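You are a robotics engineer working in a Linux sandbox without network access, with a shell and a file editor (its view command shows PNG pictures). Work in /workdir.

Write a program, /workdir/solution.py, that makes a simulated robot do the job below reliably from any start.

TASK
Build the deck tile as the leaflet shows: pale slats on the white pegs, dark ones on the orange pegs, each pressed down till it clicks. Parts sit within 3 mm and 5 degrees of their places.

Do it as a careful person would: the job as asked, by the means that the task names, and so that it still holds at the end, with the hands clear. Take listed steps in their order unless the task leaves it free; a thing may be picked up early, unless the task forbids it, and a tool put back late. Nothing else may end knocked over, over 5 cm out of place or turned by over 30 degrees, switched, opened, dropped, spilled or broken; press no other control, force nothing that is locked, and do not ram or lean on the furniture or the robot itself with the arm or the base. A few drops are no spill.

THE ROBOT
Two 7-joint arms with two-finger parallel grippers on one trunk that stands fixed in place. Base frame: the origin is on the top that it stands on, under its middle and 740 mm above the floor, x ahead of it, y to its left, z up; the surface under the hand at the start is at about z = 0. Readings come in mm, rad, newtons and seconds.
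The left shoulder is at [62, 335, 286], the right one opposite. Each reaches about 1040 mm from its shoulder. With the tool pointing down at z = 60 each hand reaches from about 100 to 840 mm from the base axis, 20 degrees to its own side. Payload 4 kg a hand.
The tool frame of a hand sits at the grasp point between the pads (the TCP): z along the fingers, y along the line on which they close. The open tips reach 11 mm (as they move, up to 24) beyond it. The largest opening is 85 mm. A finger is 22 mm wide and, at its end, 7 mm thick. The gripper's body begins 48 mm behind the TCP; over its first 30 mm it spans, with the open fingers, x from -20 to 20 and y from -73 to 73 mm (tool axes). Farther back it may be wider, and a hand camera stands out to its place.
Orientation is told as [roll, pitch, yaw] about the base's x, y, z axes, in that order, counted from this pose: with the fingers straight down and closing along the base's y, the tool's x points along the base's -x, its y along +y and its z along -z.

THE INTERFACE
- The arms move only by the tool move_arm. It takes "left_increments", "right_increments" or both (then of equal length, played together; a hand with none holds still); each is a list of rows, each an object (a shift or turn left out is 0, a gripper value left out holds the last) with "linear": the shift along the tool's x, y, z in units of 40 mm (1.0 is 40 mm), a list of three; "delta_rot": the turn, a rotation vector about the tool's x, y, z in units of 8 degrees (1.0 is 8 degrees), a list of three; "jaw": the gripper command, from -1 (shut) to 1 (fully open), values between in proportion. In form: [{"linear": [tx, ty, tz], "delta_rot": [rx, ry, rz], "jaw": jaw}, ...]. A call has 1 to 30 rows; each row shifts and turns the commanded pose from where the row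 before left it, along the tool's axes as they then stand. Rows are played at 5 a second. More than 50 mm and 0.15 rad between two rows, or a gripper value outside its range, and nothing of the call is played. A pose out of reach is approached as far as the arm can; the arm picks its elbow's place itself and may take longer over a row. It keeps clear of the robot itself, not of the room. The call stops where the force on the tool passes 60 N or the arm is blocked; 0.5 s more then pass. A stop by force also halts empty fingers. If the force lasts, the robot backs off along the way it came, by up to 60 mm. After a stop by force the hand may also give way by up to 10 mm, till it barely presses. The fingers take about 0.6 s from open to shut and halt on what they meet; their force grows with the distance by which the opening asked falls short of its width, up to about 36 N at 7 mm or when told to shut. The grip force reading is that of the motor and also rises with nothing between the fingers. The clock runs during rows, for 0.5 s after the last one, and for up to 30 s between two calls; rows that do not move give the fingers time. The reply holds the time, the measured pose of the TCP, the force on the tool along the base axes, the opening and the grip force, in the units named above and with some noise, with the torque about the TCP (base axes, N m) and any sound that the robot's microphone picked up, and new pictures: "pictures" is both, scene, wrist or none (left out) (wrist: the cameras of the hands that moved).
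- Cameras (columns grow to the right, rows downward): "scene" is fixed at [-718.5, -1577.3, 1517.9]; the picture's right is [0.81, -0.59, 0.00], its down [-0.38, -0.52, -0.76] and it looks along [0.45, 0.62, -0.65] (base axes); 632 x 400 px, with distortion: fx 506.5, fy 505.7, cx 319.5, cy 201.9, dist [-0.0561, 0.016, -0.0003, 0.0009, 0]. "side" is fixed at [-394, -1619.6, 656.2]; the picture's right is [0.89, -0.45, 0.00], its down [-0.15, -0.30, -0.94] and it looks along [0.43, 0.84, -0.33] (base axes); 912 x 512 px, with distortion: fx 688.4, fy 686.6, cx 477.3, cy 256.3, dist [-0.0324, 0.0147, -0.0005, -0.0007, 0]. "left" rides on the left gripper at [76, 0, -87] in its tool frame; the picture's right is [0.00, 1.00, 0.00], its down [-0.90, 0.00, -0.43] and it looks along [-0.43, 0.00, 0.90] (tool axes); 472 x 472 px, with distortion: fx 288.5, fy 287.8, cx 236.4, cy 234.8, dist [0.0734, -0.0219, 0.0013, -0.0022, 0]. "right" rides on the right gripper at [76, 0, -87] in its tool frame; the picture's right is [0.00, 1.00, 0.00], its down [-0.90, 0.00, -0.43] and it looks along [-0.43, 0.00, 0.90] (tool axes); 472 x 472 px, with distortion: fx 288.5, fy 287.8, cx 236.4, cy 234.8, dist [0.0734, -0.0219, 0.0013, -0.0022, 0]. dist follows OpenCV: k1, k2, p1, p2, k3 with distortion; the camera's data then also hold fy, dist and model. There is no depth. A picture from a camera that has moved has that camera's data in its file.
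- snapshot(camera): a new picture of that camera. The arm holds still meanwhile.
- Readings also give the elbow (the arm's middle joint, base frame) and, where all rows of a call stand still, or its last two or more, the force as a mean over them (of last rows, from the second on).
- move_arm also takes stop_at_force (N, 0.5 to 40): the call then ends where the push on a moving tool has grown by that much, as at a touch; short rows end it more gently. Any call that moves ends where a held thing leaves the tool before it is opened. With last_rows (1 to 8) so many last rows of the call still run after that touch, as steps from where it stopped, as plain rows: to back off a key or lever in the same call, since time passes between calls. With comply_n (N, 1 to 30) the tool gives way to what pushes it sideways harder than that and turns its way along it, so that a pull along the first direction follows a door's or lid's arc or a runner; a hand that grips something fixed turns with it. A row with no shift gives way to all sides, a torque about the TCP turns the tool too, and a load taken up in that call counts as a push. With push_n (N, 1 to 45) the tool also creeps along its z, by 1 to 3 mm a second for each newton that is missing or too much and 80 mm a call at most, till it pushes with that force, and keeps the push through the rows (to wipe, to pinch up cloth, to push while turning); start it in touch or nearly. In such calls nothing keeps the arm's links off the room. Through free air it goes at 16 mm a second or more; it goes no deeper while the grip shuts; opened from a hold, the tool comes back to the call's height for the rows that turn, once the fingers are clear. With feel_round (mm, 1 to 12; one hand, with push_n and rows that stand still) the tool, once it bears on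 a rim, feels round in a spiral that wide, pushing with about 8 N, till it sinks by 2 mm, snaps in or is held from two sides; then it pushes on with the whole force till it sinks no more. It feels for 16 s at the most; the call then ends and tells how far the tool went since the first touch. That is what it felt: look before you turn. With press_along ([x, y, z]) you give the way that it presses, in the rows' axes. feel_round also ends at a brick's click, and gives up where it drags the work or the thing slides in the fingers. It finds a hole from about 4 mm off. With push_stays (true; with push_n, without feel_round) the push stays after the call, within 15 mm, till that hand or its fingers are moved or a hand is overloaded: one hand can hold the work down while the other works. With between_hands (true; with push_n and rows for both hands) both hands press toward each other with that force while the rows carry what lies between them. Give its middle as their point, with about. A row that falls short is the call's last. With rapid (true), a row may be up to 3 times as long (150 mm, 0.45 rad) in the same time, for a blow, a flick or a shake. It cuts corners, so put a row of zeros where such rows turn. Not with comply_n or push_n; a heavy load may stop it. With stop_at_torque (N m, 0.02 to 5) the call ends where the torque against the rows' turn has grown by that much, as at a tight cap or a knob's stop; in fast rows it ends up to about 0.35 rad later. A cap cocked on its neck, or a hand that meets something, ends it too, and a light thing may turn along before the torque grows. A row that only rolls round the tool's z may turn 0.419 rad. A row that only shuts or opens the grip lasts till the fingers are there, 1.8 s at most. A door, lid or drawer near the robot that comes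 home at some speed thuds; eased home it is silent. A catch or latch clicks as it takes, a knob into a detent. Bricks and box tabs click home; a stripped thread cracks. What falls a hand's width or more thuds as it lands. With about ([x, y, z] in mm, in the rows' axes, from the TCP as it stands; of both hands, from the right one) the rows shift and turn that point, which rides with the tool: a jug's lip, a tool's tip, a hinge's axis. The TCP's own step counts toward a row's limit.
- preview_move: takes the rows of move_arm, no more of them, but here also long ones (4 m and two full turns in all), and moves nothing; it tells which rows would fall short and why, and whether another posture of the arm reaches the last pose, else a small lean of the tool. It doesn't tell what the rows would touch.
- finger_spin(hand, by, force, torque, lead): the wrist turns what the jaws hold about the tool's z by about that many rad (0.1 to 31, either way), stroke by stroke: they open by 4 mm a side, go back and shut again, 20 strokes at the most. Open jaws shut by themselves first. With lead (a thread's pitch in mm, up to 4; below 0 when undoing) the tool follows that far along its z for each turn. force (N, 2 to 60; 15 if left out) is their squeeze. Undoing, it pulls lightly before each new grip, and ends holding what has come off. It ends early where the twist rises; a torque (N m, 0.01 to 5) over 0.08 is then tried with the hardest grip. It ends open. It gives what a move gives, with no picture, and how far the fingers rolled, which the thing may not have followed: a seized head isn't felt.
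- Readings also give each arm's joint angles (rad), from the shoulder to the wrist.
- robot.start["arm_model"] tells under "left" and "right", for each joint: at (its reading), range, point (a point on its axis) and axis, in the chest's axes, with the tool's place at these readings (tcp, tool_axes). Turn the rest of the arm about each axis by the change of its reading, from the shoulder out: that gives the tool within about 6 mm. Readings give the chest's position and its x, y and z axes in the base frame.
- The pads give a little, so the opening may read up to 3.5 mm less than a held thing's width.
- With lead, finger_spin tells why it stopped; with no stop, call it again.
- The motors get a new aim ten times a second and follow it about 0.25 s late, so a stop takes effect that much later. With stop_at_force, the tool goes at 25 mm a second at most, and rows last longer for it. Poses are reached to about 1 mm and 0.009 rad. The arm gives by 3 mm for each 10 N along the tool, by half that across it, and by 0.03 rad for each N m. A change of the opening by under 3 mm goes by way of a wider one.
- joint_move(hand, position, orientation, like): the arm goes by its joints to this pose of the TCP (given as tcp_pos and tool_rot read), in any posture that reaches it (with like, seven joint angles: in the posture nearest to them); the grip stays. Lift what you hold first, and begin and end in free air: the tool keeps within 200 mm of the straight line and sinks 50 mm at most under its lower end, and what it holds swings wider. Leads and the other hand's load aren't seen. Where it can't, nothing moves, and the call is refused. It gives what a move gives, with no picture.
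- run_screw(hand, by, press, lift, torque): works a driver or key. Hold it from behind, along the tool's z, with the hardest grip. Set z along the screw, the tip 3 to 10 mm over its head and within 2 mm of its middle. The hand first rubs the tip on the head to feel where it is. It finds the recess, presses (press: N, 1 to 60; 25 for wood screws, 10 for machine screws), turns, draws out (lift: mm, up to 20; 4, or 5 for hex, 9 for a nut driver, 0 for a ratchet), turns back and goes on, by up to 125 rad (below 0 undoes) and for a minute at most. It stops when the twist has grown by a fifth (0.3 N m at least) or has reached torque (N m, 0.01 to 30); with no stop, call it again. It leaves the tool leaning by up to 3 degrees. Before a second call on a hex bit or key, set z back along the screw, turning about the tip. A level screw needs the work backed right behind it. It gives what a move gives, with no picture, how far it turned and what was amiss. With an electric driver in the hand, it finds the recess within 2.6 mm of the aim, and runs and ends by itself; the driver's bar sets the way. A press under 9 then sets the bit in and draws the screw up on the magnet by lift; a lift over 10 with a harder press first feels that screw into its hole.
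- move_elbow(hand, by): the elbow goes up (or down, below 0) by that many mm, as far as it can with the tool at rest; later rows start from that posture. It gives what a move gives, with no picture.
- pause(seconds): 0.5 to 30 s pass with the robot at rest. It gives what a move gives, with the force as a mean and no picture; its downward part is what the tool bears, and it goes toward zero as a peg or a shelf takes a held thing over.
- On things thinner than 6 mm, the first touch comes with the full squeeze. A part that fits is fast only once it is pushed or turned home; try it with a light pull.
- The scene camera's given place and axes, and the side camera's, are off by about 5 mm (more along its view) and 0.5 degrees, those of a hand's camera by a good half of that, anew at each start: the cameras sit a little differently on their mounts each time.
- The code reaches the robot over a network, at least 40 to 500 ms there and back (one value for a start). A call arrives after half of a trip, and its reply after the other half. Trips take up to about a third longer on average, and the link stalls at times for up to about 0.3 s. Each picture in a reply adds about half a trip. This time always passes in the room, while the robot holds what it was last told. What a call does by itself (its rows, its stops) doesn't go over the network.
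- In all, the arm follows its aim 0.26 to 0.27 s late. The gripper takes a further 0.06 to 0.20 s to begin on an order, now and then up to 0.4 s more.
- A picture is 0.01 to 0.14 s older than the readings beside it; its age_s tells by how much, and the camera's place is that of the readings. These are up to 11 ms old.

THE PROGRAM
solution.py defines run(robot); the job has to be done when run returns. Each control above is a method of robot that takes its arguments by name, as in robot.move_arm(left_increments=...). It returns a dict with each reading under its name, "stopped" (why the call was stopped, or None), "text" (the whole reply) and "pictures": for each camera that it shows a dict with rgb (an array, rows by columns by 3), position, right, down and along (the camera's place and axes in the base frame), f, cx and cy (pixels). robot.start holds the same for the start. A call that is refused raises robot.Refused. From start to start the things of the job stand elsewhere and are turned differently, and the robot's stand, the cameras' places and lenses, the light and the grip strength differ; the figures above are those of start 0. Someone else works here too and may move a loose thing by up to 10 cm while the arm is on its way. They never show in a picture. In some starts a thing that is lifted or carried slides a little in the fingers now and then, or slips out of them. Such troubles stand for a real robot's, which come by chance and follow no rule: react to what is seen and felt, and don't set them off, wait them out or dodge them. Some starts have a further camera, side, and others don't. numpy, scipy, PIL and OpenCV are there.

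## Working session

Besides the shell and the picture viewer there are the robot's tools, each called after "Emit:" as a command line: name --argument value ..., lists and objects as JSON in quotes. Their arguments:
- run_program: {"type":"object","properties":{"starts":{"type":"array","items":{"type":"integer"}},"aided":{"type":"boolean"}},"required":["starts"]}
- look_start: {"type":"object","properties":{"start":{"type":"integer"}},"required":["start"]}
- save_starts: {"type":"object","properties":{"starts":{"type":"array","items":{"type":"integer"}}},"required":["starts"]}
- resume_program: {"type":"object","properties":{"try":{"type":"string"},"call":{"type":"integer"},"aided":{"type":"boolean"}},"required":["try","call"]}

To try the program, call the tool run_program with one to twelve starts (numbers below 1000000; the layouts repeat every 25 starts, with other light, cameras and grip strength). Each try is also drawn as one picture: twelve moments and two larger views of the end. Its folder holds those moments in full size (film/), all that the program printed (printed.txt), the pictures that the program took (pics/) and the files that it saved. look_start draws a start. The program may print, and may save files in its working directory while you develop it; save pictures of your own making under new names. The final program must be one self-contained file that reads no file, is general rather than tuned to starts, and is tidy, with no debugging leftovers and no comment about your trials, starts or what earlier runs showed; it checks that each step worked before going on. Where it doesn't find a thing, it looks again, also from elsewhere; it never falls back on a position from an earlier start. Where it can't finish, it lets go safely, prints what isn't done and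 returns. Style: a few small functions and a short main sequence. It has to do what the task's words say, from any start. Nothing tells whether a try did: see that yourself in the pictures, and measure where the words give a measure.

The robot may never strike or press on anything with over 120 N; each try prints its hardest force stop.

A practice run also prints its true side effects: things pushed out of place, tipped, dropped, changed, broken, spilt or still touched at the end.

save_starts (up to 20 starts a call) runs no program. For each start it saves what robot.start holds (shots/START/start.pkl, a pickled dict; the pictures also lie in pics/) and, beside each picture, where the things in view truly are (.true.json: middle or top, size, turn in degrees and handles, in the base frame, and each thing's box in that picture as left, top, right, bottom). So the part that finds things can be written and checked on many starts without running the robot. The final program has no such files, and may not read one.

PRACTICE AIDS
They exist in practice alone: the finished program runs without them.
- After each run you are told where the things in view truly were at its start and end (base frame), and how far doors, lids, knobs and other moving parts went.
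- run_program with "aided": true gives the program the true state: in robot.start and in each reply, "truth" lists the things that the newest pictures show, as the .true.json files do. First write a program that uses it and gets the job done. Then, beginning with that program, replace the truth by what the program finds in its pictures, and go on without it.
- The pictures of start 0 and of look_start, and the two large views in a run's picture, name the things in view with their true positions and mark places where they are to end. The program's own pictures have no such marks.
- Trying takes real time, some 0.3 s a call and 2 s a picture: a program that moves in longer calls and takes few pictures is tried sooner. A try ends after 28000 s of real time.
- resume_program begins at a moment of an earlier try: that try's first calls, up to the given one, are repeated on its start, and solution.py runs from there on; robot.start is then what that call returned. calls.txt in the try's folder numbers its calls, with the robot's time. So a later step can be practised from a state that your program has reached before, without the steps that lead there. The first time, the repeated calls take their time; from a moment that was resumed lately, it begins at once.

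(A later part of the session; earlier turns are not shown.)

```bash
cd /workdir && cat src/b_motion.py src/c_site.py
```

```text
# ---------------------------------------------------------------- moving

def chain(start, end, radius, count):
    """Balls (x, y, z, radius) in a row from start to end."""
    centres = np.linspace(*np.broadcast_arrays(start, end), count, axis=-2)
    return np.concatenate([centres, np.full(centres.shape[:-1] + (1,), radius)], -1)


TO_TOOL = np.array([-1, 1, -1])
CAMERA = np.array([-76.0, 0, 87])
FULL_GAP, MARGIN = 85.0, 20.0
HAND = np.vstack([chain((0, -25, -5), (0, 25, -5), 18, 2), chain((0, -45, 55), (0, 45, 55), 28, 2),
                  chain((0, 0, 100), (0, 0, 300), 48, 5), chain((-58, -22, 150), (-58, 22, 150), 26, 2),
                  [(-80, 0, 92, 28)]])
MAST = np.vstack([chain((0, 0, 10), (0, 0, 50), 52, 2), chain((-100, 0, 100), (70, 0, 100), 42, 5),
                  chain((-20, 0, 100), (-200, 0, 1000), 36, 18)])
OUTLINE = lattice(np.linspace(-LENGTH / 2, LENGTH / 2, 7), [-WIDTH / 2, WIDTH / 2], 0).reshape(-1, 3)


def between(poses, step, turn):
    """Poses in straight lines through the given ones, no more than step mm and turn rad apart."""
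    path = [poses[0]]
    for start, end in zip(poses, poses[1:]):
        count = int(np.ceil(max(1, norm((end - start)[:3]) / step, abs(end - start)[3:].sum() / turn)))
        path += list(np.linspace(start, end, count + 1)[1:])


class Arm:
    """One arm with its hand and camera. The yaw of its poses is wound as its last joint is."""

    def __init__(self, robot, side, site):
        self.robot, self.side, self.site, self.reply = robot, side, site, robot.start
        self.outward = 1 if side == "left" else -1
        model = robot.start["arm_model"][side]
        joints = np.array(model["point"])
        self.shoulder = np.r_[joints[0, :2], joints[1, 2]] + robot.start["chest position"]
        self.upper, self.fore = norm(joints[3] - joints[1]), norm(joints[5] - joints[3])
        self.hand = norm(joints[5] - model["tcp"])
        self.pillar = chain(self.shoulder * [1, 1, 0], self.shoulder, 54, 7)
        self.aim = self.wound(np.r_[self.read("tcp_pos"), self.read("tool_rot")])
        twist = PI - self.outward * self.read("joint angles")[6]
        self.aim[5] += 2 * PI * round((twist - self.posture(self.aim[None])[2][0]) / (2 * PI))
        self.rest, self.other, self.clicked = self.aim.copy(), None, False
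        self.mount = level(*-transform(np.linalg.inv(View(robot.start["pictures"][side]).frame), self.aim[:3]))

    def read(self, name):
        return self.reply[f"{self.side}_{name}"]

    def pose(self):
        """The measured pose."""
        return np.r_[self.read("tcp_pos"), self.aim[3:] + wrap(self.read("tool_rot") - self.aim[3:])]

    def view(self):
        """The hand camera's picture in the last reply, placed by the camera's calibrated mount."""
        view = View(self.reply["pictures"][self.side], self.read("finger_gap"))
        view.frame[:3, 3] = self.read("tcp_pos")
        view.frame = view.frame @ self.mount
        return view

    def holds_slat(self):
        return abs(self.read("finger_gap") - WIDTH) < 4 and self.read("grasp_force") > 5

    def wound(self, pose):
        """The same pose with the yaw at which the last joint reaches it."""
        x, y, _ = transform(frame(pose), [0, 0, self.hand]) - self.shoulder
        middle = np.arctan2(y, x) + PI
        return np.r_[pose[:5], middle + wrap(pose[5] - middle)]

    def posture(self, poses):
        """With the elbow up: the balls of hand and arm, the mm of reach to spare and the last joint's twist."""
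        hands = frame(poses)
        sideways, back = hands[:, :3, 1], hands[:, :3, 2]
        wrist = poses[:, :3] + self.hand * back
        x, y, z = (wrist - self.shoulder).T
        span, bearing = norm(wrist - self.shoulder), np.arctan2(y, x)
        rise = np.arcsin(z / span) + np.arccos(np.clip(
            (self.upper ** 2 + span ** 2 - self.fore ** 2) / (2 * self.upper * span), -1, 1))
        elbow = self.shoulder + self.upper * np.column_stack(
            [np.cos(rise) * np.cos(bearing), np.cos(rise) * np.sin(bearing), np.sin(rise)])
        across = np.column_stack([-np.sin(bearing), np.cos(bearing), 0 * z])
        hinge = np.cross(back, wrist - elbow)
        hinge *= np.sign((hinge * across).sum(1))[:, None]
        twist = np.arctan2((np.cross(hinge, sideways) * back).sum(1), (hinge * sideways).sum(1))
        twist = poses[:, 5] - bearing + wrap(twist - poses[:, 5] + bearing)
        bend = np.arccos(np.clip(((elbow - wrist) * back).sum(1) / norm(elbow - wrist), -1, 1))
        spare = np.min([span - 245, self.upper + self.fore - 4 - span, 200 * (2 - bend),
                        100 * (PI - 0.4 - abs(twist - PI)), 100 * (2.7 - abs(bearing))], 0)
        balls = np.tile(HAND, (len(poses), 1, 1))
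        balls[..., :3] = np.einsum("nij,kj->nki", hands[:, :3, :3], HAND[:, :3]) + poses[:, None, :3]
        return np.hstack([balls, chain(wrist, elbow, 52, 6), chain(elbow, self.shoulder, 52, 7)]), spare, twist

    def room(self, poses, held=None):
        """For each pose, the mm left to the nearest obstacle or limit of the arm."""
        poses = np.atleast_2d(poses)
        balls, spare, _ = self.posture(poses)
        spare = np.minimum(spare, (balls[:, 2:, 2] - balls[:, 2:, 3]).min(1))
        count = len(HAND)
        if held is not None:
            rim = np.einsum("nij,kj->nki", frame(poses), np.c_[transform(held, OUTLINE), np.ones(len(OUTLINE))])
            balls, count = np.hstack([rim, balls]), count + len(OUTLINE)
        fixed = np.vstack([MAST, self.other.pillar, self.other.posture(self.other.rest[None])[0][0]])
        for mine, others in ((balls, fixed), (balls[:, :count], self.pillar)):
            gaps = cdist(mine[..., :3].reshape(-1, 3), others[:, :3]) - others[:, 3]
            spare = np.minimum(spare, (gaps.min(1).reshape(len(poses), -1) - mine[..., 3]).min(1))
        return np.minimum(spare, (self.site.gap_to_leaflet(balls[..., :3]) - balls[..., 3]).min(1))

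    def routes(self, start, goal, held=None):
        """Clear ways from start to goal, the plainest first, each as its poses after the start."""
        need = min(MARGIN, *self.room([start, goal], held)) - 2
        for way in itertools.chain([[]], self.detours(start, goal)):
            if self.room(between([start, *way, goal], 25, 0.2), held).min() >= need:
                yield [*way, goal]

    def detours(self, start, goal):
        """Poses to go by where the straight way is not clear."""
        top = max(start[2], goal[2])
        yield [raised(start, top - start[2]), raised(goal, top - goal[2])]
        vias = np.array([[*self.shoulder[:2] + radius * np.array([np.cos(bearing), np.sin(bearing)]), z,
                          *(start + share * (goal - start))[3:]]
                         for radius in (290, 350, 450, 560) for bearing in np.arange(-2.2, 2.3, 0.2)
                         for z in (top, top + 150) for share in (0.5, 0, 1)])
        vias = vias[self.room(vias) > MARGIN]
        vias = vias[np.argsort(norm((vias - start)[:, :3]) + norm((vias - goal)[:, :3]) + 3 * vias[:, 2], kind="stable")]
        yield from ([via] for via in vias)
        for z in (top + 150, top + 300):
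            yield from ([raised(pose, z - pose[2]) for pose in (start, via, goal)] for via in vias[:60])

    def rows(self, poses, step, turn):
        path = frame(between([self.aim, *poses], step, turn))
        steps = np.linalg.inv(path[:-1]) @ path[1:]
        turns = Rotation.from_matrix(steps[:, :3, :3]).as_rotvec()
        return [{"linear": (TO_TOOL * shift / 40).tolist(), "delta_rot": (TO_TOOL * np.degrees(turn) / 8).tolist()}
                for shift, turn in zip(steps[:, :3, 3], turns)]

    def can_follow(self, poses):
        """Asks the robot whether the arm gets through these poses."""
        rows = next(rows for size in itertools.count(1) if len(rows := self.rows(poses, 40 * size, 0.14 * size)) <= 30)
        return "would fall short" not in self.robot.preview_move(**{f"{self.side}_increments": rows})["text"]

    def play(self, *poses, step=40, gap=None, settle=False, look=False, **options):
        """Moves straight through the poses, step mm a row, the fingers going to gap. Tells whether it was stopped."""
        rows = self.rows(poses, step, 0.14) if poses else [{"linear": [0, 0, 0]}]
        if gap is not None:
            rows[0]["jaw"] = 2 * gap / FULL_GAP - 1
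        rows += [{"linear": [0, 0, 0]}] * 2 * (settle or look)
        for first in range(0, len(rows), 30):
            if look and first + 30 >= len(rows):
                options["pictures"] = "wrist"
            self.reply = self.robot.move_arm(**{f"{self.side}_increments": rows[first:first + 30]}, **options)
            self.clicked |= any(sound in str(self.reply.get("heard")) for sound in ("snap", "click"))
            stopped, short = bool(self.reply["stopped"]), "out of reach" in self.reply["text"]
            if stopped or short:
                break
        self.aim = np.array(poses[-1] if poses else self.aim)
        error = self.pose() - self.aim
        astray = abs(error) > ([2, 2, 0, 0.02, 0.02, 0.02] if stopped or short else [5, 5, 5, 0.03, 0.03, 0.03])
        self.aim += error * np.where(astray, 1, 0.25 * (settle or look))
        if short or stopped and "stop_at_force" not in options:
            raise Setback(f"the {self.side} arm did not get through: {self.reply['stopped'] or 'out of reach'}")
        return stopped

    def lift(self, height, **options):
        """Goes straight up to that height, if it is lower."""
        if self.aim[2] < height - 3:
            self.play(raised(self.aim, height - self.aim[2]), step=20, **options)

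    def go(self, goal, held=None, then=(), **options):
        """Takes a clear way to the goal, one after which the arm can go on through the poses in then."""
        for way in itertools.islice(self.routes(self.aim, goal, held), 0, 24, 4):
            if self.can_follow([*way, *then]):
                self.play(*way, **options)
                return
            note("preview refused", self.side, self.aim, way, then)  #D
        raise Setback(f"the {self.side} arm has no clear way to {goal[:3].round()}")

    def raise_elbow(self):
        sag = self.posture(self.aim[None])[0][0, len(HAND) + 5, 2] - self.read("elbow")[2]
        if sag > 25:
            note("elbow sags", self.side, sag)  #D
            self.reply = self.robot.move_elbow(hand=self.side, by=float(sag))

    def choose_rest(self):
        """Picks a high pose, as far out of the other arm's way as the room allows."""
        poses = [np.r_[self.shoulder[:2] + 320 * np.array([np.cos(bearing), np.sin(bearing)]), 450, 0, 0, bearing + PI]
                 for bearing in self.outward * np.arange(1.0, -0.5, -0.2)]
        self.rest = poses[np.argmax(np.minimum(self.room(poses), MARGIN))]

    def park(self):
        if norm((self.aim - self.rest)[:3]) > 20:
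            self.lift(120)
            self.go(self.rest)
            self.raise_elbow()

    def viewpoint(self, target, distance, yaw, pitch=0.0):
        """The pose from which the camera has the target at that distance, well clear of the fingers."""
        pose = np.array([0, 0, 0, 0, pitch, yaw], float)
        pose[:3] = target - transform(frame(pose), CAMERA + distance * np.array([0.14, 0, -0.99]))
        return self.wound(pose)
# ---------------------------------------------------------------- the workplace

@dataclass(eq=False)
class Slat:
    kind: str
    frame: np.ndarray


class Site:
    """What is known of the workplace: the grid, the leaflet, and the loose and the seated slats."""
    YS = np.arange(-500, 501, 5.0)
    BACK = 400.0

    def __init__(self):
        self.grid, self.paper, self.leaflet = None, np.zeros(len(self.YS)), None
        self.loose, self.seated, self.failed = [], [], []
        self.table = [(-GRID_HALF, -GRID_HALF), (GRID_HALF, GRID_HALF)]

    def local(self, points):
        return transform(np.linalg.inv(self.grid), points)

    def seat(self, place):
        """The frame of a slat that is home in that place."""
        return self.grid @ level(place[0], place[1], SEATED_TOP, place[2])

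    def bare_pegs(self):
        pegs = transform(self.grid, PEGS)
        return np.all([np.ones(len(pegs))] + [gap_to_slat(slat, pegs) > 8 for slat in self.slat_frames()], 0)

    def slat_frames(self, but=None):
        return [slat.frame for slat in self.loose if slat is not but] + [self.seat(place) for place in self.seated]

    def gap_to_grid(self, points):
        return abs(self.local(points)[..., :2]).max(-1) - GRID_HALF

    def gap_to_leaflet(self, points):
        """How far points are from the leaflet and from the wall that may stand behind it."""
        if self.grid is None:
            return points[..., 2] - LEAFLET_TOP
        x, y, z = np.moveaxis(self.local(points), -1, 0)
        front = (LEAFLET_FOOT - 5 + LEAFLET_LEAN * z - x) / np.hypot(1, LEAFLET_LEAN)
        gaps = np.array([np.maximum(front, z - LEAFLET_TOP), np.maximum(self.leaflet[0] - y, y - self.leaflet[1])])
        return np.minimum(np.hypot(*np.maximum(gaps, 0)) + np.minimum(gaps.max(0), 0), self.BACK - x)

    def locate(self, views):
        """Finds the grid and the leaflet beside it. Tells whether the views leave no doubt."""
        grid = find_grid(views)
        if grid is None:
            return False
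        sides = [grid, grid @ level(0, 0, 0, PI)]
        paper = [self.leaflet_fits(sum(paper_along(view, side, self.YS) for view in views)).max() for side in sides]
        if max(paper) < max(10, 2 * min(paper)):
            return False
        self.grid = sides[np.argmax(paper)]
        for view in views:
            self.notice(view)
        return True

    @staticmethod
    def leaflet_fits(paper):
        return np.convolve(paper, np.ones(int(2 * LEAFLET_HALF / 5) + 1), "same")

    def notice(self, view, tops=(THICK,)):
        """Brings the leaflet's span and the list of loose slats up to date with a hand camera's view."""
        seen = paper_along(view, self.grid, self.YS)
        self.paper += seen - 0.7 * abs(seen) * self.paper
        fits = self.leaflet_fits(self.paper)
        middles = self.YS[fits > fits.max() - 1]
        self.leaflet = (middles.min() - LEAFLET_HALF, middles.max() + LEAFLET_HALF)
        found = []
        for top, kind in itertools.product(tops, ("pale", "dark")):
            ray = view.frame[:3, :3] @ [0, -0.2, 1]
            distance = (view.frame[2, 3] - top) / max(-ray[2], 0.5)
            for guess in spot_slats(view, kind, view.frame[:3, 3] + distance * ray, 0.8 * distance, top):
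                fitted, misfit = fit_slat(view, guess, 2 if len(tops) == 1 else 15)
                if misfit < 1.3 and self.can_be_loose(fitted):
                    found.append((misfit, Slat(kind, fitted)))
        unseen = [slat for slat in self.loose if not view.shows(transform(slat.frame, 1.2 * OUTLINE)).all()]
        self.loose = []
        for slat in [slat for _, slat in sorted(found, key=lambda pair: pair[0])] + unseen:
            if not any(same_slat(slat.frame, other.frame) for other in self.loose):
                self.loose.append(slat)
        self.table += [self.local(slat.frame[:3, 3])[:2] for _, slat in found]
        note("notice", np.round(self.leaflet), [(s.kind[0], round(m, 1), pose_of(s.frame)) for m, s in found], view=view, slats=[s.frame for m, s in found])  #D

    def can_be_loose(self, slat):
        """Rules out the leaflet's drawings, other benches' work and the seated slats themselves."""
        points = transform(slat, 0.7 * OUTLINE)
        low = points[points[:, 2] < SEATED_TOP + THICK / 2]
        return (self.gap_to_leaflet(slat[:3, 3]) > 0 and self.gap_to_grid(slat[:3, 3]) < 600
                and not any((gap_to_slat(self.seat(place), low) == 0).any() for place in self.seated))

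    def adjust(self, arm, views, calibrate=False):
        """Refits the grid to the pegs in the arm's views and, with calibrate, its camera's mount too."""
        sightings = [(view, view.frame, *measure_pegs(view, self.grid, self.bare_pegs())) for view in views]
        slack = np.array([5, 5, 0.02, 3, 3, 3, 0.006, 0.006, 0.006] if calibrate else [0.7, 0.7, 0.005] + [1e-6] * 6)

        def misfit(scaled):
            change, errors = scaled * slack, [scaled]
            for view, camera, pegs, pixels in sightings:
                view.frame = camera @ frame(change[3:])
                places = transform(self.grid @ level(*change[:2], 0, change[2]), pegs)
                errors.append((view.pixels(places) - pixels).ravel() / 0.5)
            return np.concatenate(errors)

        best = least_squares(misfit, np.zeros(9), loss="soft_l1").x
        errors, change = misfit(best)[9:], best * slack
        self.grid, arm.mount = self.grid @ level(*change[:2], 0, change[2]), arm.mount @ frame(change[3:])
        note("adjust", arm.side, [len(s[2]) for s in sightings], "rms", round(0.5 * np.sqrt(np.mean(errors ** 2)), 2) if len(errors) else None, "grid", pose_of(self.grid), change[3:] if calibrate else "")  #D
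        return (abs(errors) < 2).sum() // 2


def same_slat(a, b):
    """Whether two frames overlap too much to be of two slats."""
    return gap_to_slat(a, b[:3, 3]) < 5 and abs(a[2, 3] - b[2, 3]) < 10 and abs(a[:3, 0] @ b[:3, 0]) > 0.95


def find_workplace(site, arms):
    """Finds the grid and the leaflet, from other places high between the hands if need be."""
    views = [arm.view() for arm in arms]
    middle = np.mean([arm.aim[1] for arm in arms])
    for x, aside in ((400, 150), (300, 130), (520, 130), (400, 280)):
        for arm in arms:
            if site.locate(views):
                return
            try:
                arm.lift(LEAFLET_TOP + 90)
                y = middle + arm.outward * aside
                yaw = np.arctan2(y - arm.shoulder[1], x - arm.shoulder[0]) + arm.outward * 0.8
                arm.go(arm.wound(np.array([x, y, LEAFLET_TOP + 90, 0, 0, yaw])), look=True)
                views.append(arm.view())
            except Setback as setback:
                print(f"Looking for the grid: {setback}.")
    if not site.locate(views):
        raise Setback("the grid and its leaflet were not found")


def calibrate(site, arm):
    """Looks at the pegs from several sides, to learn where the camera sits on the hand."""
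    arm.other.park()
    views = []
    x, y, _ = site.grid[:3, 3] - arm.shoulder
    turns = sorted((0.9, 2.4, 3.9, 5.4), key=lambda turn: abs(np.arctan2(y, x) + turn - arm.aim[5]))
    for index, turn in enumerate(turns):
        yaw, aside = np.arctan2(y, x) + turn, (60, -60)[index % 2]
        poses = np.array([arm.viewpoint(transform(site.grid, [ahead, across, PEG_TOP]), (330, 230)[index // 2], yaw)
                          for across in (aside, 0, -aside) for ahead in (0, -70, 70)])
        try:
            arm.go(poses[np.argmax(np.minimum(arm.room(poses), MARGIN))], look=True)
            views.append(arm.view())
        except Setback as setback:
            print(f"Leaving out one view of the grid: {setback}.")
    site.adjust(arm, views, calibrate=True)
    if site.adjust(arm, views, calibrate=True) < 12:
        raise Setback(f"the {arm.side} camera does not see the pegs")
    for view in views:
        site.notice(view)


def look_at(arms, target, distance, turned=0.0):
    """A view of the target, by the arm that has the shortest way; turned asks for another side."""
    options = []
    for arm, pitch, yaw in itertools.product(arms, (0, -0.3, 0.3, -0.6), np.arange(0, 2 * PI, PI / 6)):
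        pose = arm.viewpoint(target, distance, arm.aim[5] + yaw, pitch)
        if pose[2] > 95 and arm.room(pose)[0] > MARGIN:
            cost = norm((pose - arm.aim)[:3]) + 1500 * abs(pitch) + 150 * abs(abs(pose[5] - arm.aim[5]) - turned)
            options.append((cost, arm, pose))
    for _, arm, pose in sorted(options, key=lambda option: option[0])[:12:3]:
        arm.other.park()
        try:
            arm.lift(TRAVEL)
            arm.go(pose, gap=FULL_GAP, look=True)
            return arm, arm.view()
        except Setback as setback:
            print(f"Trying another viewpoint: {setback}.")
    raise Setback(f"no camera gets a view of {np.round(target[:2])}")


def search(site, arms, kind, everywhere):
    """Looks over the table, first where the scene camera hints at such slats, till one is in sight."""
    scene = View(arms[0].robot.snapshot(camera="scene")["pictures"]["scene"])
    hints = [hint[:3, 3] for hint in spot_slats(scene, kind, site.grid[:2, 3], 650) if site.can_be_loose(hint)]
    side = 1 if kind == "pale" else -1
    sweep = [(x, y * side, THICK) for y in (300, 520, 0, -300, -520) for x in (0, -260, 260)]
    for target in sorted(hints, key=site.gap_to_grid)[:3] + list(transform(site.grid, sweep)):
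        if site.gap_to_leaflet(target) > 0:
            try:
                site.notice(look_at(arms, target, 380, everywhere)[1], ANY_TOP if everywhere else (THICK,))
            except Setback as setback:
                print(f"Searching: {setback}.")
        if any(slat.kind == kind for slat in site.loose):
            return
    raise Setback(f"no loose {kind} slat is to be seen")
```

```bash
cd /workdir && cat src/d_task.py src/z_debug.py build.py ed.py show.py
```

```text
# ---------------------------------------------------------------- handling slats

TIP_SHUT, TIP_ON_SLAT = 24.0, 22.0  # how far the fingertips reach beyond the TCP
GRIP_DEPTH = 7.0  # the fingers do not fit between seated slats, so they hold only a slat's upper half
GRIP_GAP, RELEASE_GAP = 60.0, 53.0
TRAVEL = 80.0
ANY_TOP = (THICK, 28.0, SEATED_TOP + THICK)
FINGERS = lattice([-11, 0, 11], [-GRIP_GAP / 2 - 8, -WIDTH / 2 - 3, WIDTH / 2 + 3, GRIP_GAP / 2 + 8], -TIP_ON_SLAT)
HOLDS = [level(along, 0, GRIP_DEPTH - TIP_ON_SLAT, flip) for along in (0, -12, 12, -25, 25) for flip in (0, PI)]
ATTEMPTS = 10


def hand_pose(arm, slat, held):
    """The hand's pose when the slat is in that frame and lies in the hand frame as held."""
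    return arm.wound(pose_of(slat @ np.linalg.inv(held)))


def at_travel_height(pose):
    return raised(pose, max(TRAVEL - pose[2], 30))


def grip_room(site, arm, slat, poses):
    """For each pose, the room for the arm and for the open fingers between the other slats."""
    room = arm.room(poses)
    tips = np.array([transform(frame(pose), FINGERS.reshape(-1, 3)) for pose in poses])
    for other in site.slat_frames(but=slat):
        gaps = np.where(tips[..., 2] < other[2, 3] - 3, 5 * gap_to_slat(other, tips), np.inf)
        room = np.minimum(room, gaps.min(1))
    return room


def candidates(site, kind):
    """The loose slats to choose from: those that lie on the grid or on another slat come first."""
    slats = [slat for slat in site.loose if slat.kind == kind]
    return [slat for slat in slats if slat.frame[2, 3] > THICK + 6] or slats


def choose_grip(site, arms, slats, seat):
    """The arm, slat, hold and end-for-end turn of the seat that make the easiest transfer, or None."""
    options = []
    for arm, slat in itertools.product(arms, slats):
        grips = [hand_pose(arm, slat.frame, held) for held in HOLDS]
        for held, grip, room in zip(HOLDS, grips, grip_room(site, arm, slat, grips)):
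            for goal in (seat, seat @ level(0, 0, 0, PI)) if room > 6 else ():
                lay = hand_pose(arm, goal, held)
                least = min(room, MARGIN, *arm.room([raised(grip, 60), lay, at_travel_height(lay)]))
                cost = (norm((grip - arm.aim)[:3]) + norm((lay - grip)[:3]) + 40 * abs(grip[5] - arm.aim[5])
                        + 60 * abs(lay[5] - grip[5]) + 20 * abs(held[0, 3]) - 30 * least
                        + 400 * sum(norm((grip - pose) * [1, 1, 1, 0, 0, 30]) < 10 for pose in site.failed))
                if least > 6:
                    options.append((cost, arm, slat, held, goal))
    for _, arm, slat, held, goal in sorted(options, key=lambda option: option[0])[:20]:
        ends = [at_travel_height(hand_pose(arm, end, held)) for end in (slat.frame, goal)]
        if way := next(arm.routes(*ends, held), None):
            return arm, slat, held, goal, [ends[0], *way]
    return None


def slide_is_free(site, arms, slat, shift):
    """Whether the slat can slide that far without meeting anything or leaving the known part of the table."""
    end = site.local(slat.frame[:3, 3] + shift)[:2]
    if (end < np.min(site.table, 0) - 10).any() or (end > np.max(site.table, 0) + 10).any():
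        return False
    swept = transform(slat.frame, OUTLINE) + np.linspace(0, 1, 13)[:, None, None] * shift
    posts = np.vstack([MAST[:1]] + [arm.pillar[:1] for arm in arms])
    gaps = [site.gap_to_grid(swept) - 20, site.gap_to_leaflet(swept)]
    gaps += [norm(swept - post[:3]) - post[3] for post in posts]
    gaps += [gap_to_slat(other, swept) for other in site.slat_frames(but=slat)]
    gaps = np.min(gaps, 2)
    return (gaps >= np.minimum(gaps[:, :1] - 1, 12)).all() and gaps[:, -1].min() > 12


def fingertip_pose(arm, point, lean):
    """The pose that sets the shut fingertips on the point, pointing away from the shoulder by lean."""
    x, y, _ = point - arm.shoulder
    pose = np.array([0, 0, 0, 0, lean, np.arctan2(y, x) + PI])
    pose[:3] = point - transform(frame(pose), [11 * np.sign(lean), 0, -TIP_SHUT])
    return pose


def choose_slide(site, arms, slats, seat):
    """The arm, slat, fingertip pose and shift that best bring a slat to where it can be gripped."""
    layers = [arm for arm in arms if arm.room([hand_pose(arm, seat, held) for held in HOLDS]).max() > 6]
    shifts = [length * np.array([np.cos(way), np.sin(way), 0])
              for length in (30, 60, 90, 130, 180, 240, 300) for way in np.arange(0, 2 * PI, PI / 12)]
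    options = []
    for slat, shift in itertools.product(slats, shifts):
        if layers and slide_is_free(site, arms, slat, shift):
            grips = {arm: [hand_pose(arm, level(*shift) @ slat.frame, held) for held in HOLDS[:2]] for arm in layers}
            gain = max(grip_room(site, arm, slat, poses).max() for arm, poses in grips.items())
            options.append((0.05 * norm(shift) - min(gain, 35), slat, shift))
    for _, slat, shift in sorted(options, key=lambda option: option[0])[:80]:
        for along, lean, arm in itertools.product((0, -50, 50), (0, -0.3, 0.3, -0.55, 0.55, 0.8, 1.0), arms):
            pose = fingertip_pose(arm, transform(slat.frame, [along, 0, 0]), lean)
            path = [raised(pose, 70), pose, pose + np.r_[shift, 0, 0, 0], raised(pose, 70) + np.r_[shift, 0, 0, 0]]
            tried = any(norm((pose - other) * [1, 1, 1, 99, 99, 30]) < 10 for other in site.failed)
            if not tried and arm.room(pose)[0] > 8 and arm.room(between(path, 25, 1)).min() > 8:
                return arm, slat, path
    raise Setback("no loose slat can be gripped or slid within reach")


def slide_within_reach(site, arms, kind, seat):
    """Draws a slat that cannot be gripped where it lies over the table, with the fingertips on its top."""
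    _, slat, _ = choose_slide(site, arms, candidates(site, kind), seat)
    site.loose.remove(slat)
    site.notice(look_at(arms, slat.frame[:3, 3], 330)[1])
    if choose_grip(site, arms, candidates(site, kind), seat):
        return
    arm, slat, (above, start, end, clear) = choose_slide(site, arms, candidates(site, kind), seat)
    note("slide", arm.side, pose_of(slat.frame), start, end)  #D
    site.failed.append(start)
    arm.other.park()
    arm.go(above, then=[start, end], gap=0)
    arm.play(raised(start, 15), step=20)
    if not arm.play(raised(start, -7), step=2, stop_at_force=3):
        raise Setback("the slat is no longer under the fingertips")
    bearing = raised(arm.aim, -3)
    arm.play(bearing, bearing + end - start, step=10)
    arm.lift(clear[2])
    site.loose.remove(slat)
    site.notice(look_at(arms, slat.frame[:3, 3] + (end - start)[:3], 330)[1])


def pick_up(site, arm, slat, held, onward):
    """Grips the slat and lifts it. Gives how it lies in the hand, or None if it is no longer where it was."""
    grip = hand_pose(arm, slat.frame, held)
    site.failed.append(grip)
    arm.other.park()
    arm.lift(TRAVEL)
    arm.raise_elbow()
    arm.go(raised(grip, 65), then=[grip, *onward], gap=GRIP_GAP, look=True)
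    site.loose.remove(slat)
    on_table = slat.frame[2, 3] < THICK + 4 and tilt(slat.frame) < 0.07
    site.notice(arm.view(), (THICK,) if on_table else ANY_TOP)
    same = [other for other in site.loose if other.kind == slat.kind and same_slat(other.frame, slat.frame)]
    if not same or apart(same[0].frame, slat.frame) > 15:
        return None
    slat, lying = same[0], same[0].frame
    if on_table:
        lying = level(*lying[:2, 3], THICK, pose_of(lying)[5])
    if lying[:3, 0] @ (frame(grip) @ held)[:3, 0] < 0:
        lying = lying @ level(0, 0, 0, PI)
    grip = hand_pose(arm, lying, held)
    arm.play(raised(grip, 35), raised(grip, GRIP_DEPTH + 7), step=20)
    arm.play(grip, step=4, stop_at_force=5, look=True)
    lying, misfit = fit_slat(arm.view(), lying, 1)
    found = np.linalg.inv(frame(arm.pose())) @ lying
    note("at grip", arm.side, arm.pose(), pose_of(found), round(misfit, 2), view=arm.view(), slats=[lying])  #D
    if misfit > 2.5 or apart(found, held) > 6 or found[2, 3] < 3 - TIP_ON_SLAT:
        raise Setback("the slat is not between the fingers")
    arm.play(gap=0, settle=True)
    if not arm.holds_slat():
        raise Setback("the fingers did not get hold of the slat")
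    if not on_table and arm.play(raised(arm.aim, 12), step=3, stop_at_force=10):
        raise Setback("the slat does not come up")
    site.loose.remove(slat)
    site.failed.pop()
    return level(found[0, 3] - held[0, 3], 0, found[2, 3] - held[2, 3]) @ held


def see_in_hand(arm, held):
    """How the slat lies in the hand by now."""
    if not arm.holds_slat():
        raise Setback("the slat slipped out of the fingers")
    hand = frame(arm.pose())
    slat, misfit = fit_slat(arm.view(), hand @ held, 4, (9, 4, 1.5))
    note("in hand", pose_of(np.linalg.inv(hand) @ slat), round(misfit, 2), "at", pose_of(slat), view=arm.view(), slats=[slat])  #D
    if misfit > 2:
        raise Setback("the slat cannot be made out in the hand")
    return np.linalg.inv(hand) @ slat


def lay_on_pegs(arm, held, seat):
    """Carries the slat over its pegs, lines it up, lowers it till it or a finger touches, and lets go."""
    arm.lift(at_travel_height(arm.aim)[2])
    if not arm.holds_slat():
        raise Setback("the slat slipped out of the fingers")
    arm.go(at_travel_height(hand_pose(arm, seat, held)), held, look=True)
    hover = level(0, 0, PEG_TOP + THICK + 5 - SEATED_TOP) @ seat
    for _ in range(4):
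        before, held = held, see_in_hand(arm, held)
        if arm.aim[2] < TRAVEL - 10 and apart(before, held) < 1.5:
            break
        arm.play(hand_pose(arm, hover, held), step=5, stop_at_force=5, look=True)
    arm.clicked = False
    arm.play(hand_pose(arm, hover, held), raised(hand_pose(arm, seat, held), -1), step=1.5, stop_at_force=5)
    note("laid", arm.pose(), "slat", pose_of(frame(arm.pose()) @ held), "seat", pose_of(seat), arm.clicked)  #D
    arm.play(gap=RELEASE_GAP, settle=True)
    arm.lift(TRAVEL - 8)


def press_home(arm, seat):
    """Presses on the slat with the shut fingertips till it has clicked and lies at its seated height."""
    for along, force in ((0, 12), (-40, 20), (40, 20), (0, 35)):
        pose = np.r_[transform(seat, [along, 0, TIP_SHUT]), 0, 0, arm.aim[5]]
        arm.play(raised(pose, 22), gap=0, settle=True)
        arm.play(raised(pose, 10), step=4, stop_at_force=4)
        arm.play(raised(pose, -4 - 0.6 * force), step=2, stop_at_force=force)
        proud = arm.pose()[2] - pose[2]
        note("pressed", along, round(proud, 1), arm.clicked)  #D
        arm.lift(pose[2] + 22)
        if arm.clicked and abs(proud) < 1.2:
            return
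        if proud < -4:
            break
    raise Setback("the slat did not click home")


def check_seat(site, arms, place):
    """Looks whether the slat lies in its place, and follows the grid, which has a little play in its jig."""
    arm, view = look_at(arms, site.seat(place)[:3, 3], 210)
    site.adjust(arm, [view])
    slat, misfit = fit_slat(view, site.seat(place), 1, (3, 1.5))
    error = pose_of(np.linalg.inv(site.seat(place)) @ slat)
    note("seat", place, error, round(misfit, 2), view=view, slats=[slat])  #D
    return misfit < 2 and norm(error[:2]) < 3 and abs(error[5]) < np.radians(5)


def let_go(arm, origin):
    """Frees the hand; a slat that it still holds goes back to where it was picked up."""
    if arm.holds_slat() and origin is not None:
        try:
            arm.lift(TRAVEL)
            arm.go(at_travel_height(origin), HOLDS[0])
        except Setback as setback:
            print(f"Putting the slat down here: {setback}.")
        if arm.holds_slat():
            arm.play(raised(arm.aim, TIP_SHUT - arm.aim[2]), step=3, stop_at_force=4)
    if arm.holds_slat():
        arm.play(gap=RELEASE_GAP, settle=True)
    arm.lift(TRAVEL + 10)


def transfer(site, arms, choice, place):
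    """Takes the chosen slat to its place. After a setback it frees the hand and looks where the slat got to."""
    arm, slat, held, seat, onward = choice
    origin = None
    try:
        held = pick_up(site, arm, slat, held, onward)
        if held is None:
            raise Setback("the slat is no longer where it was")
        origin = arm.aim.copy()
        lay_on_pegs(arm, held, seat)
        press_home(arm, site.seat(place))
    except Setback as setback:
        note("SETBACK", setback, arm.pose(), arm.read("finger_gap"), arm.reply.get("heard"))  #D
        let_go(arm, origin)
        site.notice(look_at(arms, np.r_[arm.aim[:2], THICK], 330)[1], ANY_TOP)
        raise


def fill(site, arms, kind, place):
    """Gets a slat of that kind home in that place."""
    for attempt in range(ATTEMPTS):
        try:
            if not candidates(site, kind):
                search(site, arms, kind, everywhere=attempt > 0)
            choice = choose_grip(site, arms, candidates(site, kind), site.seat(place))
            if choice is None:
                slide_within_reach(site, arms, kind, site.seat(place))
                continue
            transfer(site, arms, choice, place)
            site.seated.append(place)
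            site.failed.clear()
            return
        except Setback as setback:
            print(f"Slat {len(site.seated) + 1}: {setback}.")
    raise Setback(f"slat {len(site.seated) + 1} could not be fitted")


def run(robot):
    site = Site()
    arms = left, right = Arm(robot, "left", site), Arm(robot, "right", site)
    left.other, right.other = right, left
    try:
        find_workplace(site, arms)
        for arm in arms:
            arm.choose_rest()
            arm.park()
        for arm in (right, left):
            calibrate(site, arm)
        for kind, places in STEPS:
            for place in places:
                fill(site, arms, kind, place)
                if not check_seat(site, arms, place):
                    print(f"Slat {len(site.seated)} clicked, but the picture leaves its place in doubt.")
        print("Done: all 12 slats are clicked home.")
    except (Setback, robot.Refused) as setback:
        print(f"Not done: {setback}; {12 - len(site.seated)} of the 12 slats are not fitted.")
    for arm in arms:
        let_go(arm, None)
import pickle, time, traceback
_LOG, _NOTES, _R = [], [], {}
def _f(x):
    if isinstance(x, np.ndarray) and x.shape == (6,):
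        return "[%.1f %.1f %.1f|%.1f %.1f %.1f]" % (*x[:3], *np.degrees(x[3:]))
    if isinstance(x, (list, tuple)): return "(" + " ".join(_f(i) for i in x) + ")"
    if isinstance(x, float): return "%.2f" % x
    return str(x)
def note(*a, view=None, slats=()):
    extra = ""
    if _R.get("truth") and a[0] != "notice":
        for s in slats:
            t = min([t for t in _R["truth"] if "slat" in t["name"]], key=lambda t: norm(s[:3, 3] - t["centre"]), default=None)
            if t: extra += " TRUE %s %s %s" % (t["centre"], t["yaw"], t["tilt"])
    print("#%d %.0fs" % (_R.get("n", 0), _R.get("clock", 0)), *[_f(x) for x in a], extra)
    if view is not None: _NOTES.append(dict(n=_R.get("n", 0), tag=a[0], rgb=view.rgb.astype(np.uint8), frame=view.frame.copy(), gap=view.gap, focal=view.focal, centre=view.centre, dist=view.dist, slats=list(slats), truth=_R.get("truth")))
class _Robot:
    def __init__(s, r): s.r = r; s.start = r.start; s.Refused = r.Refused
    def __getattr__(s, k):
        def call(**a):
            r = getattr(s.r, k)(**a); _R["n"] = _R.get("n", 0) + 1
            if "clock" in r: _R["clock"] = r["clock"]
            if r.get("truth"): _R["truth"] = r["truth"]
            if k == "preview_move" and "would fall short" in r["text"]: note("PREVIEW", r["text"][:260])
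            if r.get("heard") and r["heard"] != "snap": note("HEARD", r["heard"])
            if r.get("stopped") and "as was asked" not in r["stopped"]: note("STOPPED", r["stopped"][:200])
            _LOG.append((_R["n"], k, a, {x: y for x, y in r.items() if x != "pictures"}))
            return r
        return call
_run = run
def run(robot):
    t = time.process_time()
    try: _run(_Robot(robot))
    except Exception: print("CRASH", traceback.format_exc())
    pickle.dump((_LOG, _NOTES), open("log.pkl", "wb"))
    print("cpu", round(time.process_time() - t))
    print("\n" * 3000)
import sys
s='\n\n\n'.join(open(f'src/{n}.py').read().strip('\n') for n in('a_vision','b_motion','c_site','d_task'))+'\n'
if 'final' in sys.argv: s=''.join(l for l in s.splitlines(True) if not l.rstrip().endswith('#D'))
else: s+='\n\n'+open('src/z_debug.py').read()
open('solution.py','w').write(s)
if 'final' not in sys.argv: open('dev.py','w').write(s)
compile(s,'s','exec');print(len(s.splitlines()),'lines')
import re
def setdef(path,name,new):
    s=open(path).read()
    m=re.search(r'^(?:@\w+.*\n)?(?:def|class) %s\b.*?(?=^\S|\Z)'%name.replace('.','\\.'),s,re.S|re.M) if False else re.search(r'^(?:def|class) %s\b[^\n]*\n(?:(?:[ \t][^\n]*)?\n)*'%name,s,re.M)
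    assert m,name
    new=new.strip('\n')
    s=s[:m.start()]+(new+'\n\n\n' if new else '')+s[m.end():]
    open(path,'w').write(s.rstrip('\n')+'\n')
def rep(path,a,b):
    s=open(path).read();assert s.count(a)==1,(s.count(a),a);open(path,'w').write(s.replace(a,b))
import sys,pickle,glob,numpy as np,cv2
from dev import *
from mont import mont
def load(run):
    d=sorted(glob.glob(f'runs/*{run}' if run.startswith('start') else f'runs/{run}*'))[-1]
    return pickle.load(open(d+'/log.pkl','rb'))
def mk(n):
    v=View.__new__(View);v.rgb=n['rgb'].astype(np.float32)
    for k in('frame','gap','focal','centre','dist'): setattr(v,k,n[k])
    return v
def draw(n,slats=None):
    v=mk(n);im=n['rgb'].copy()
    for s in n['slats'] if slats is None else slats:
        for p in v.pixels(transform(s,[(72,22,0),(72,-22,0),(-72,-22,0),(-72,22,0),(0,22,0),(0,-22,0)])): cv2.circle(im,tuple(p.round().astype(int)),2,(0,255,255),-1)
    cv2.putText(im,'%d %s'%(n['n'],n['tag']),(3,15),0,.55,(255,255,0),2);return im
if __name__=='__main__':
    ims=[]
    for a in sys.argv[1:]:
        run,ns=a.split(':');L,N=load(run)
        for k in ns.split(','): ims+=[draw(n) for n in N if n['n']==int(k)]
    mont(ims,min(4,len(ims)),'a.png',.85)
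```

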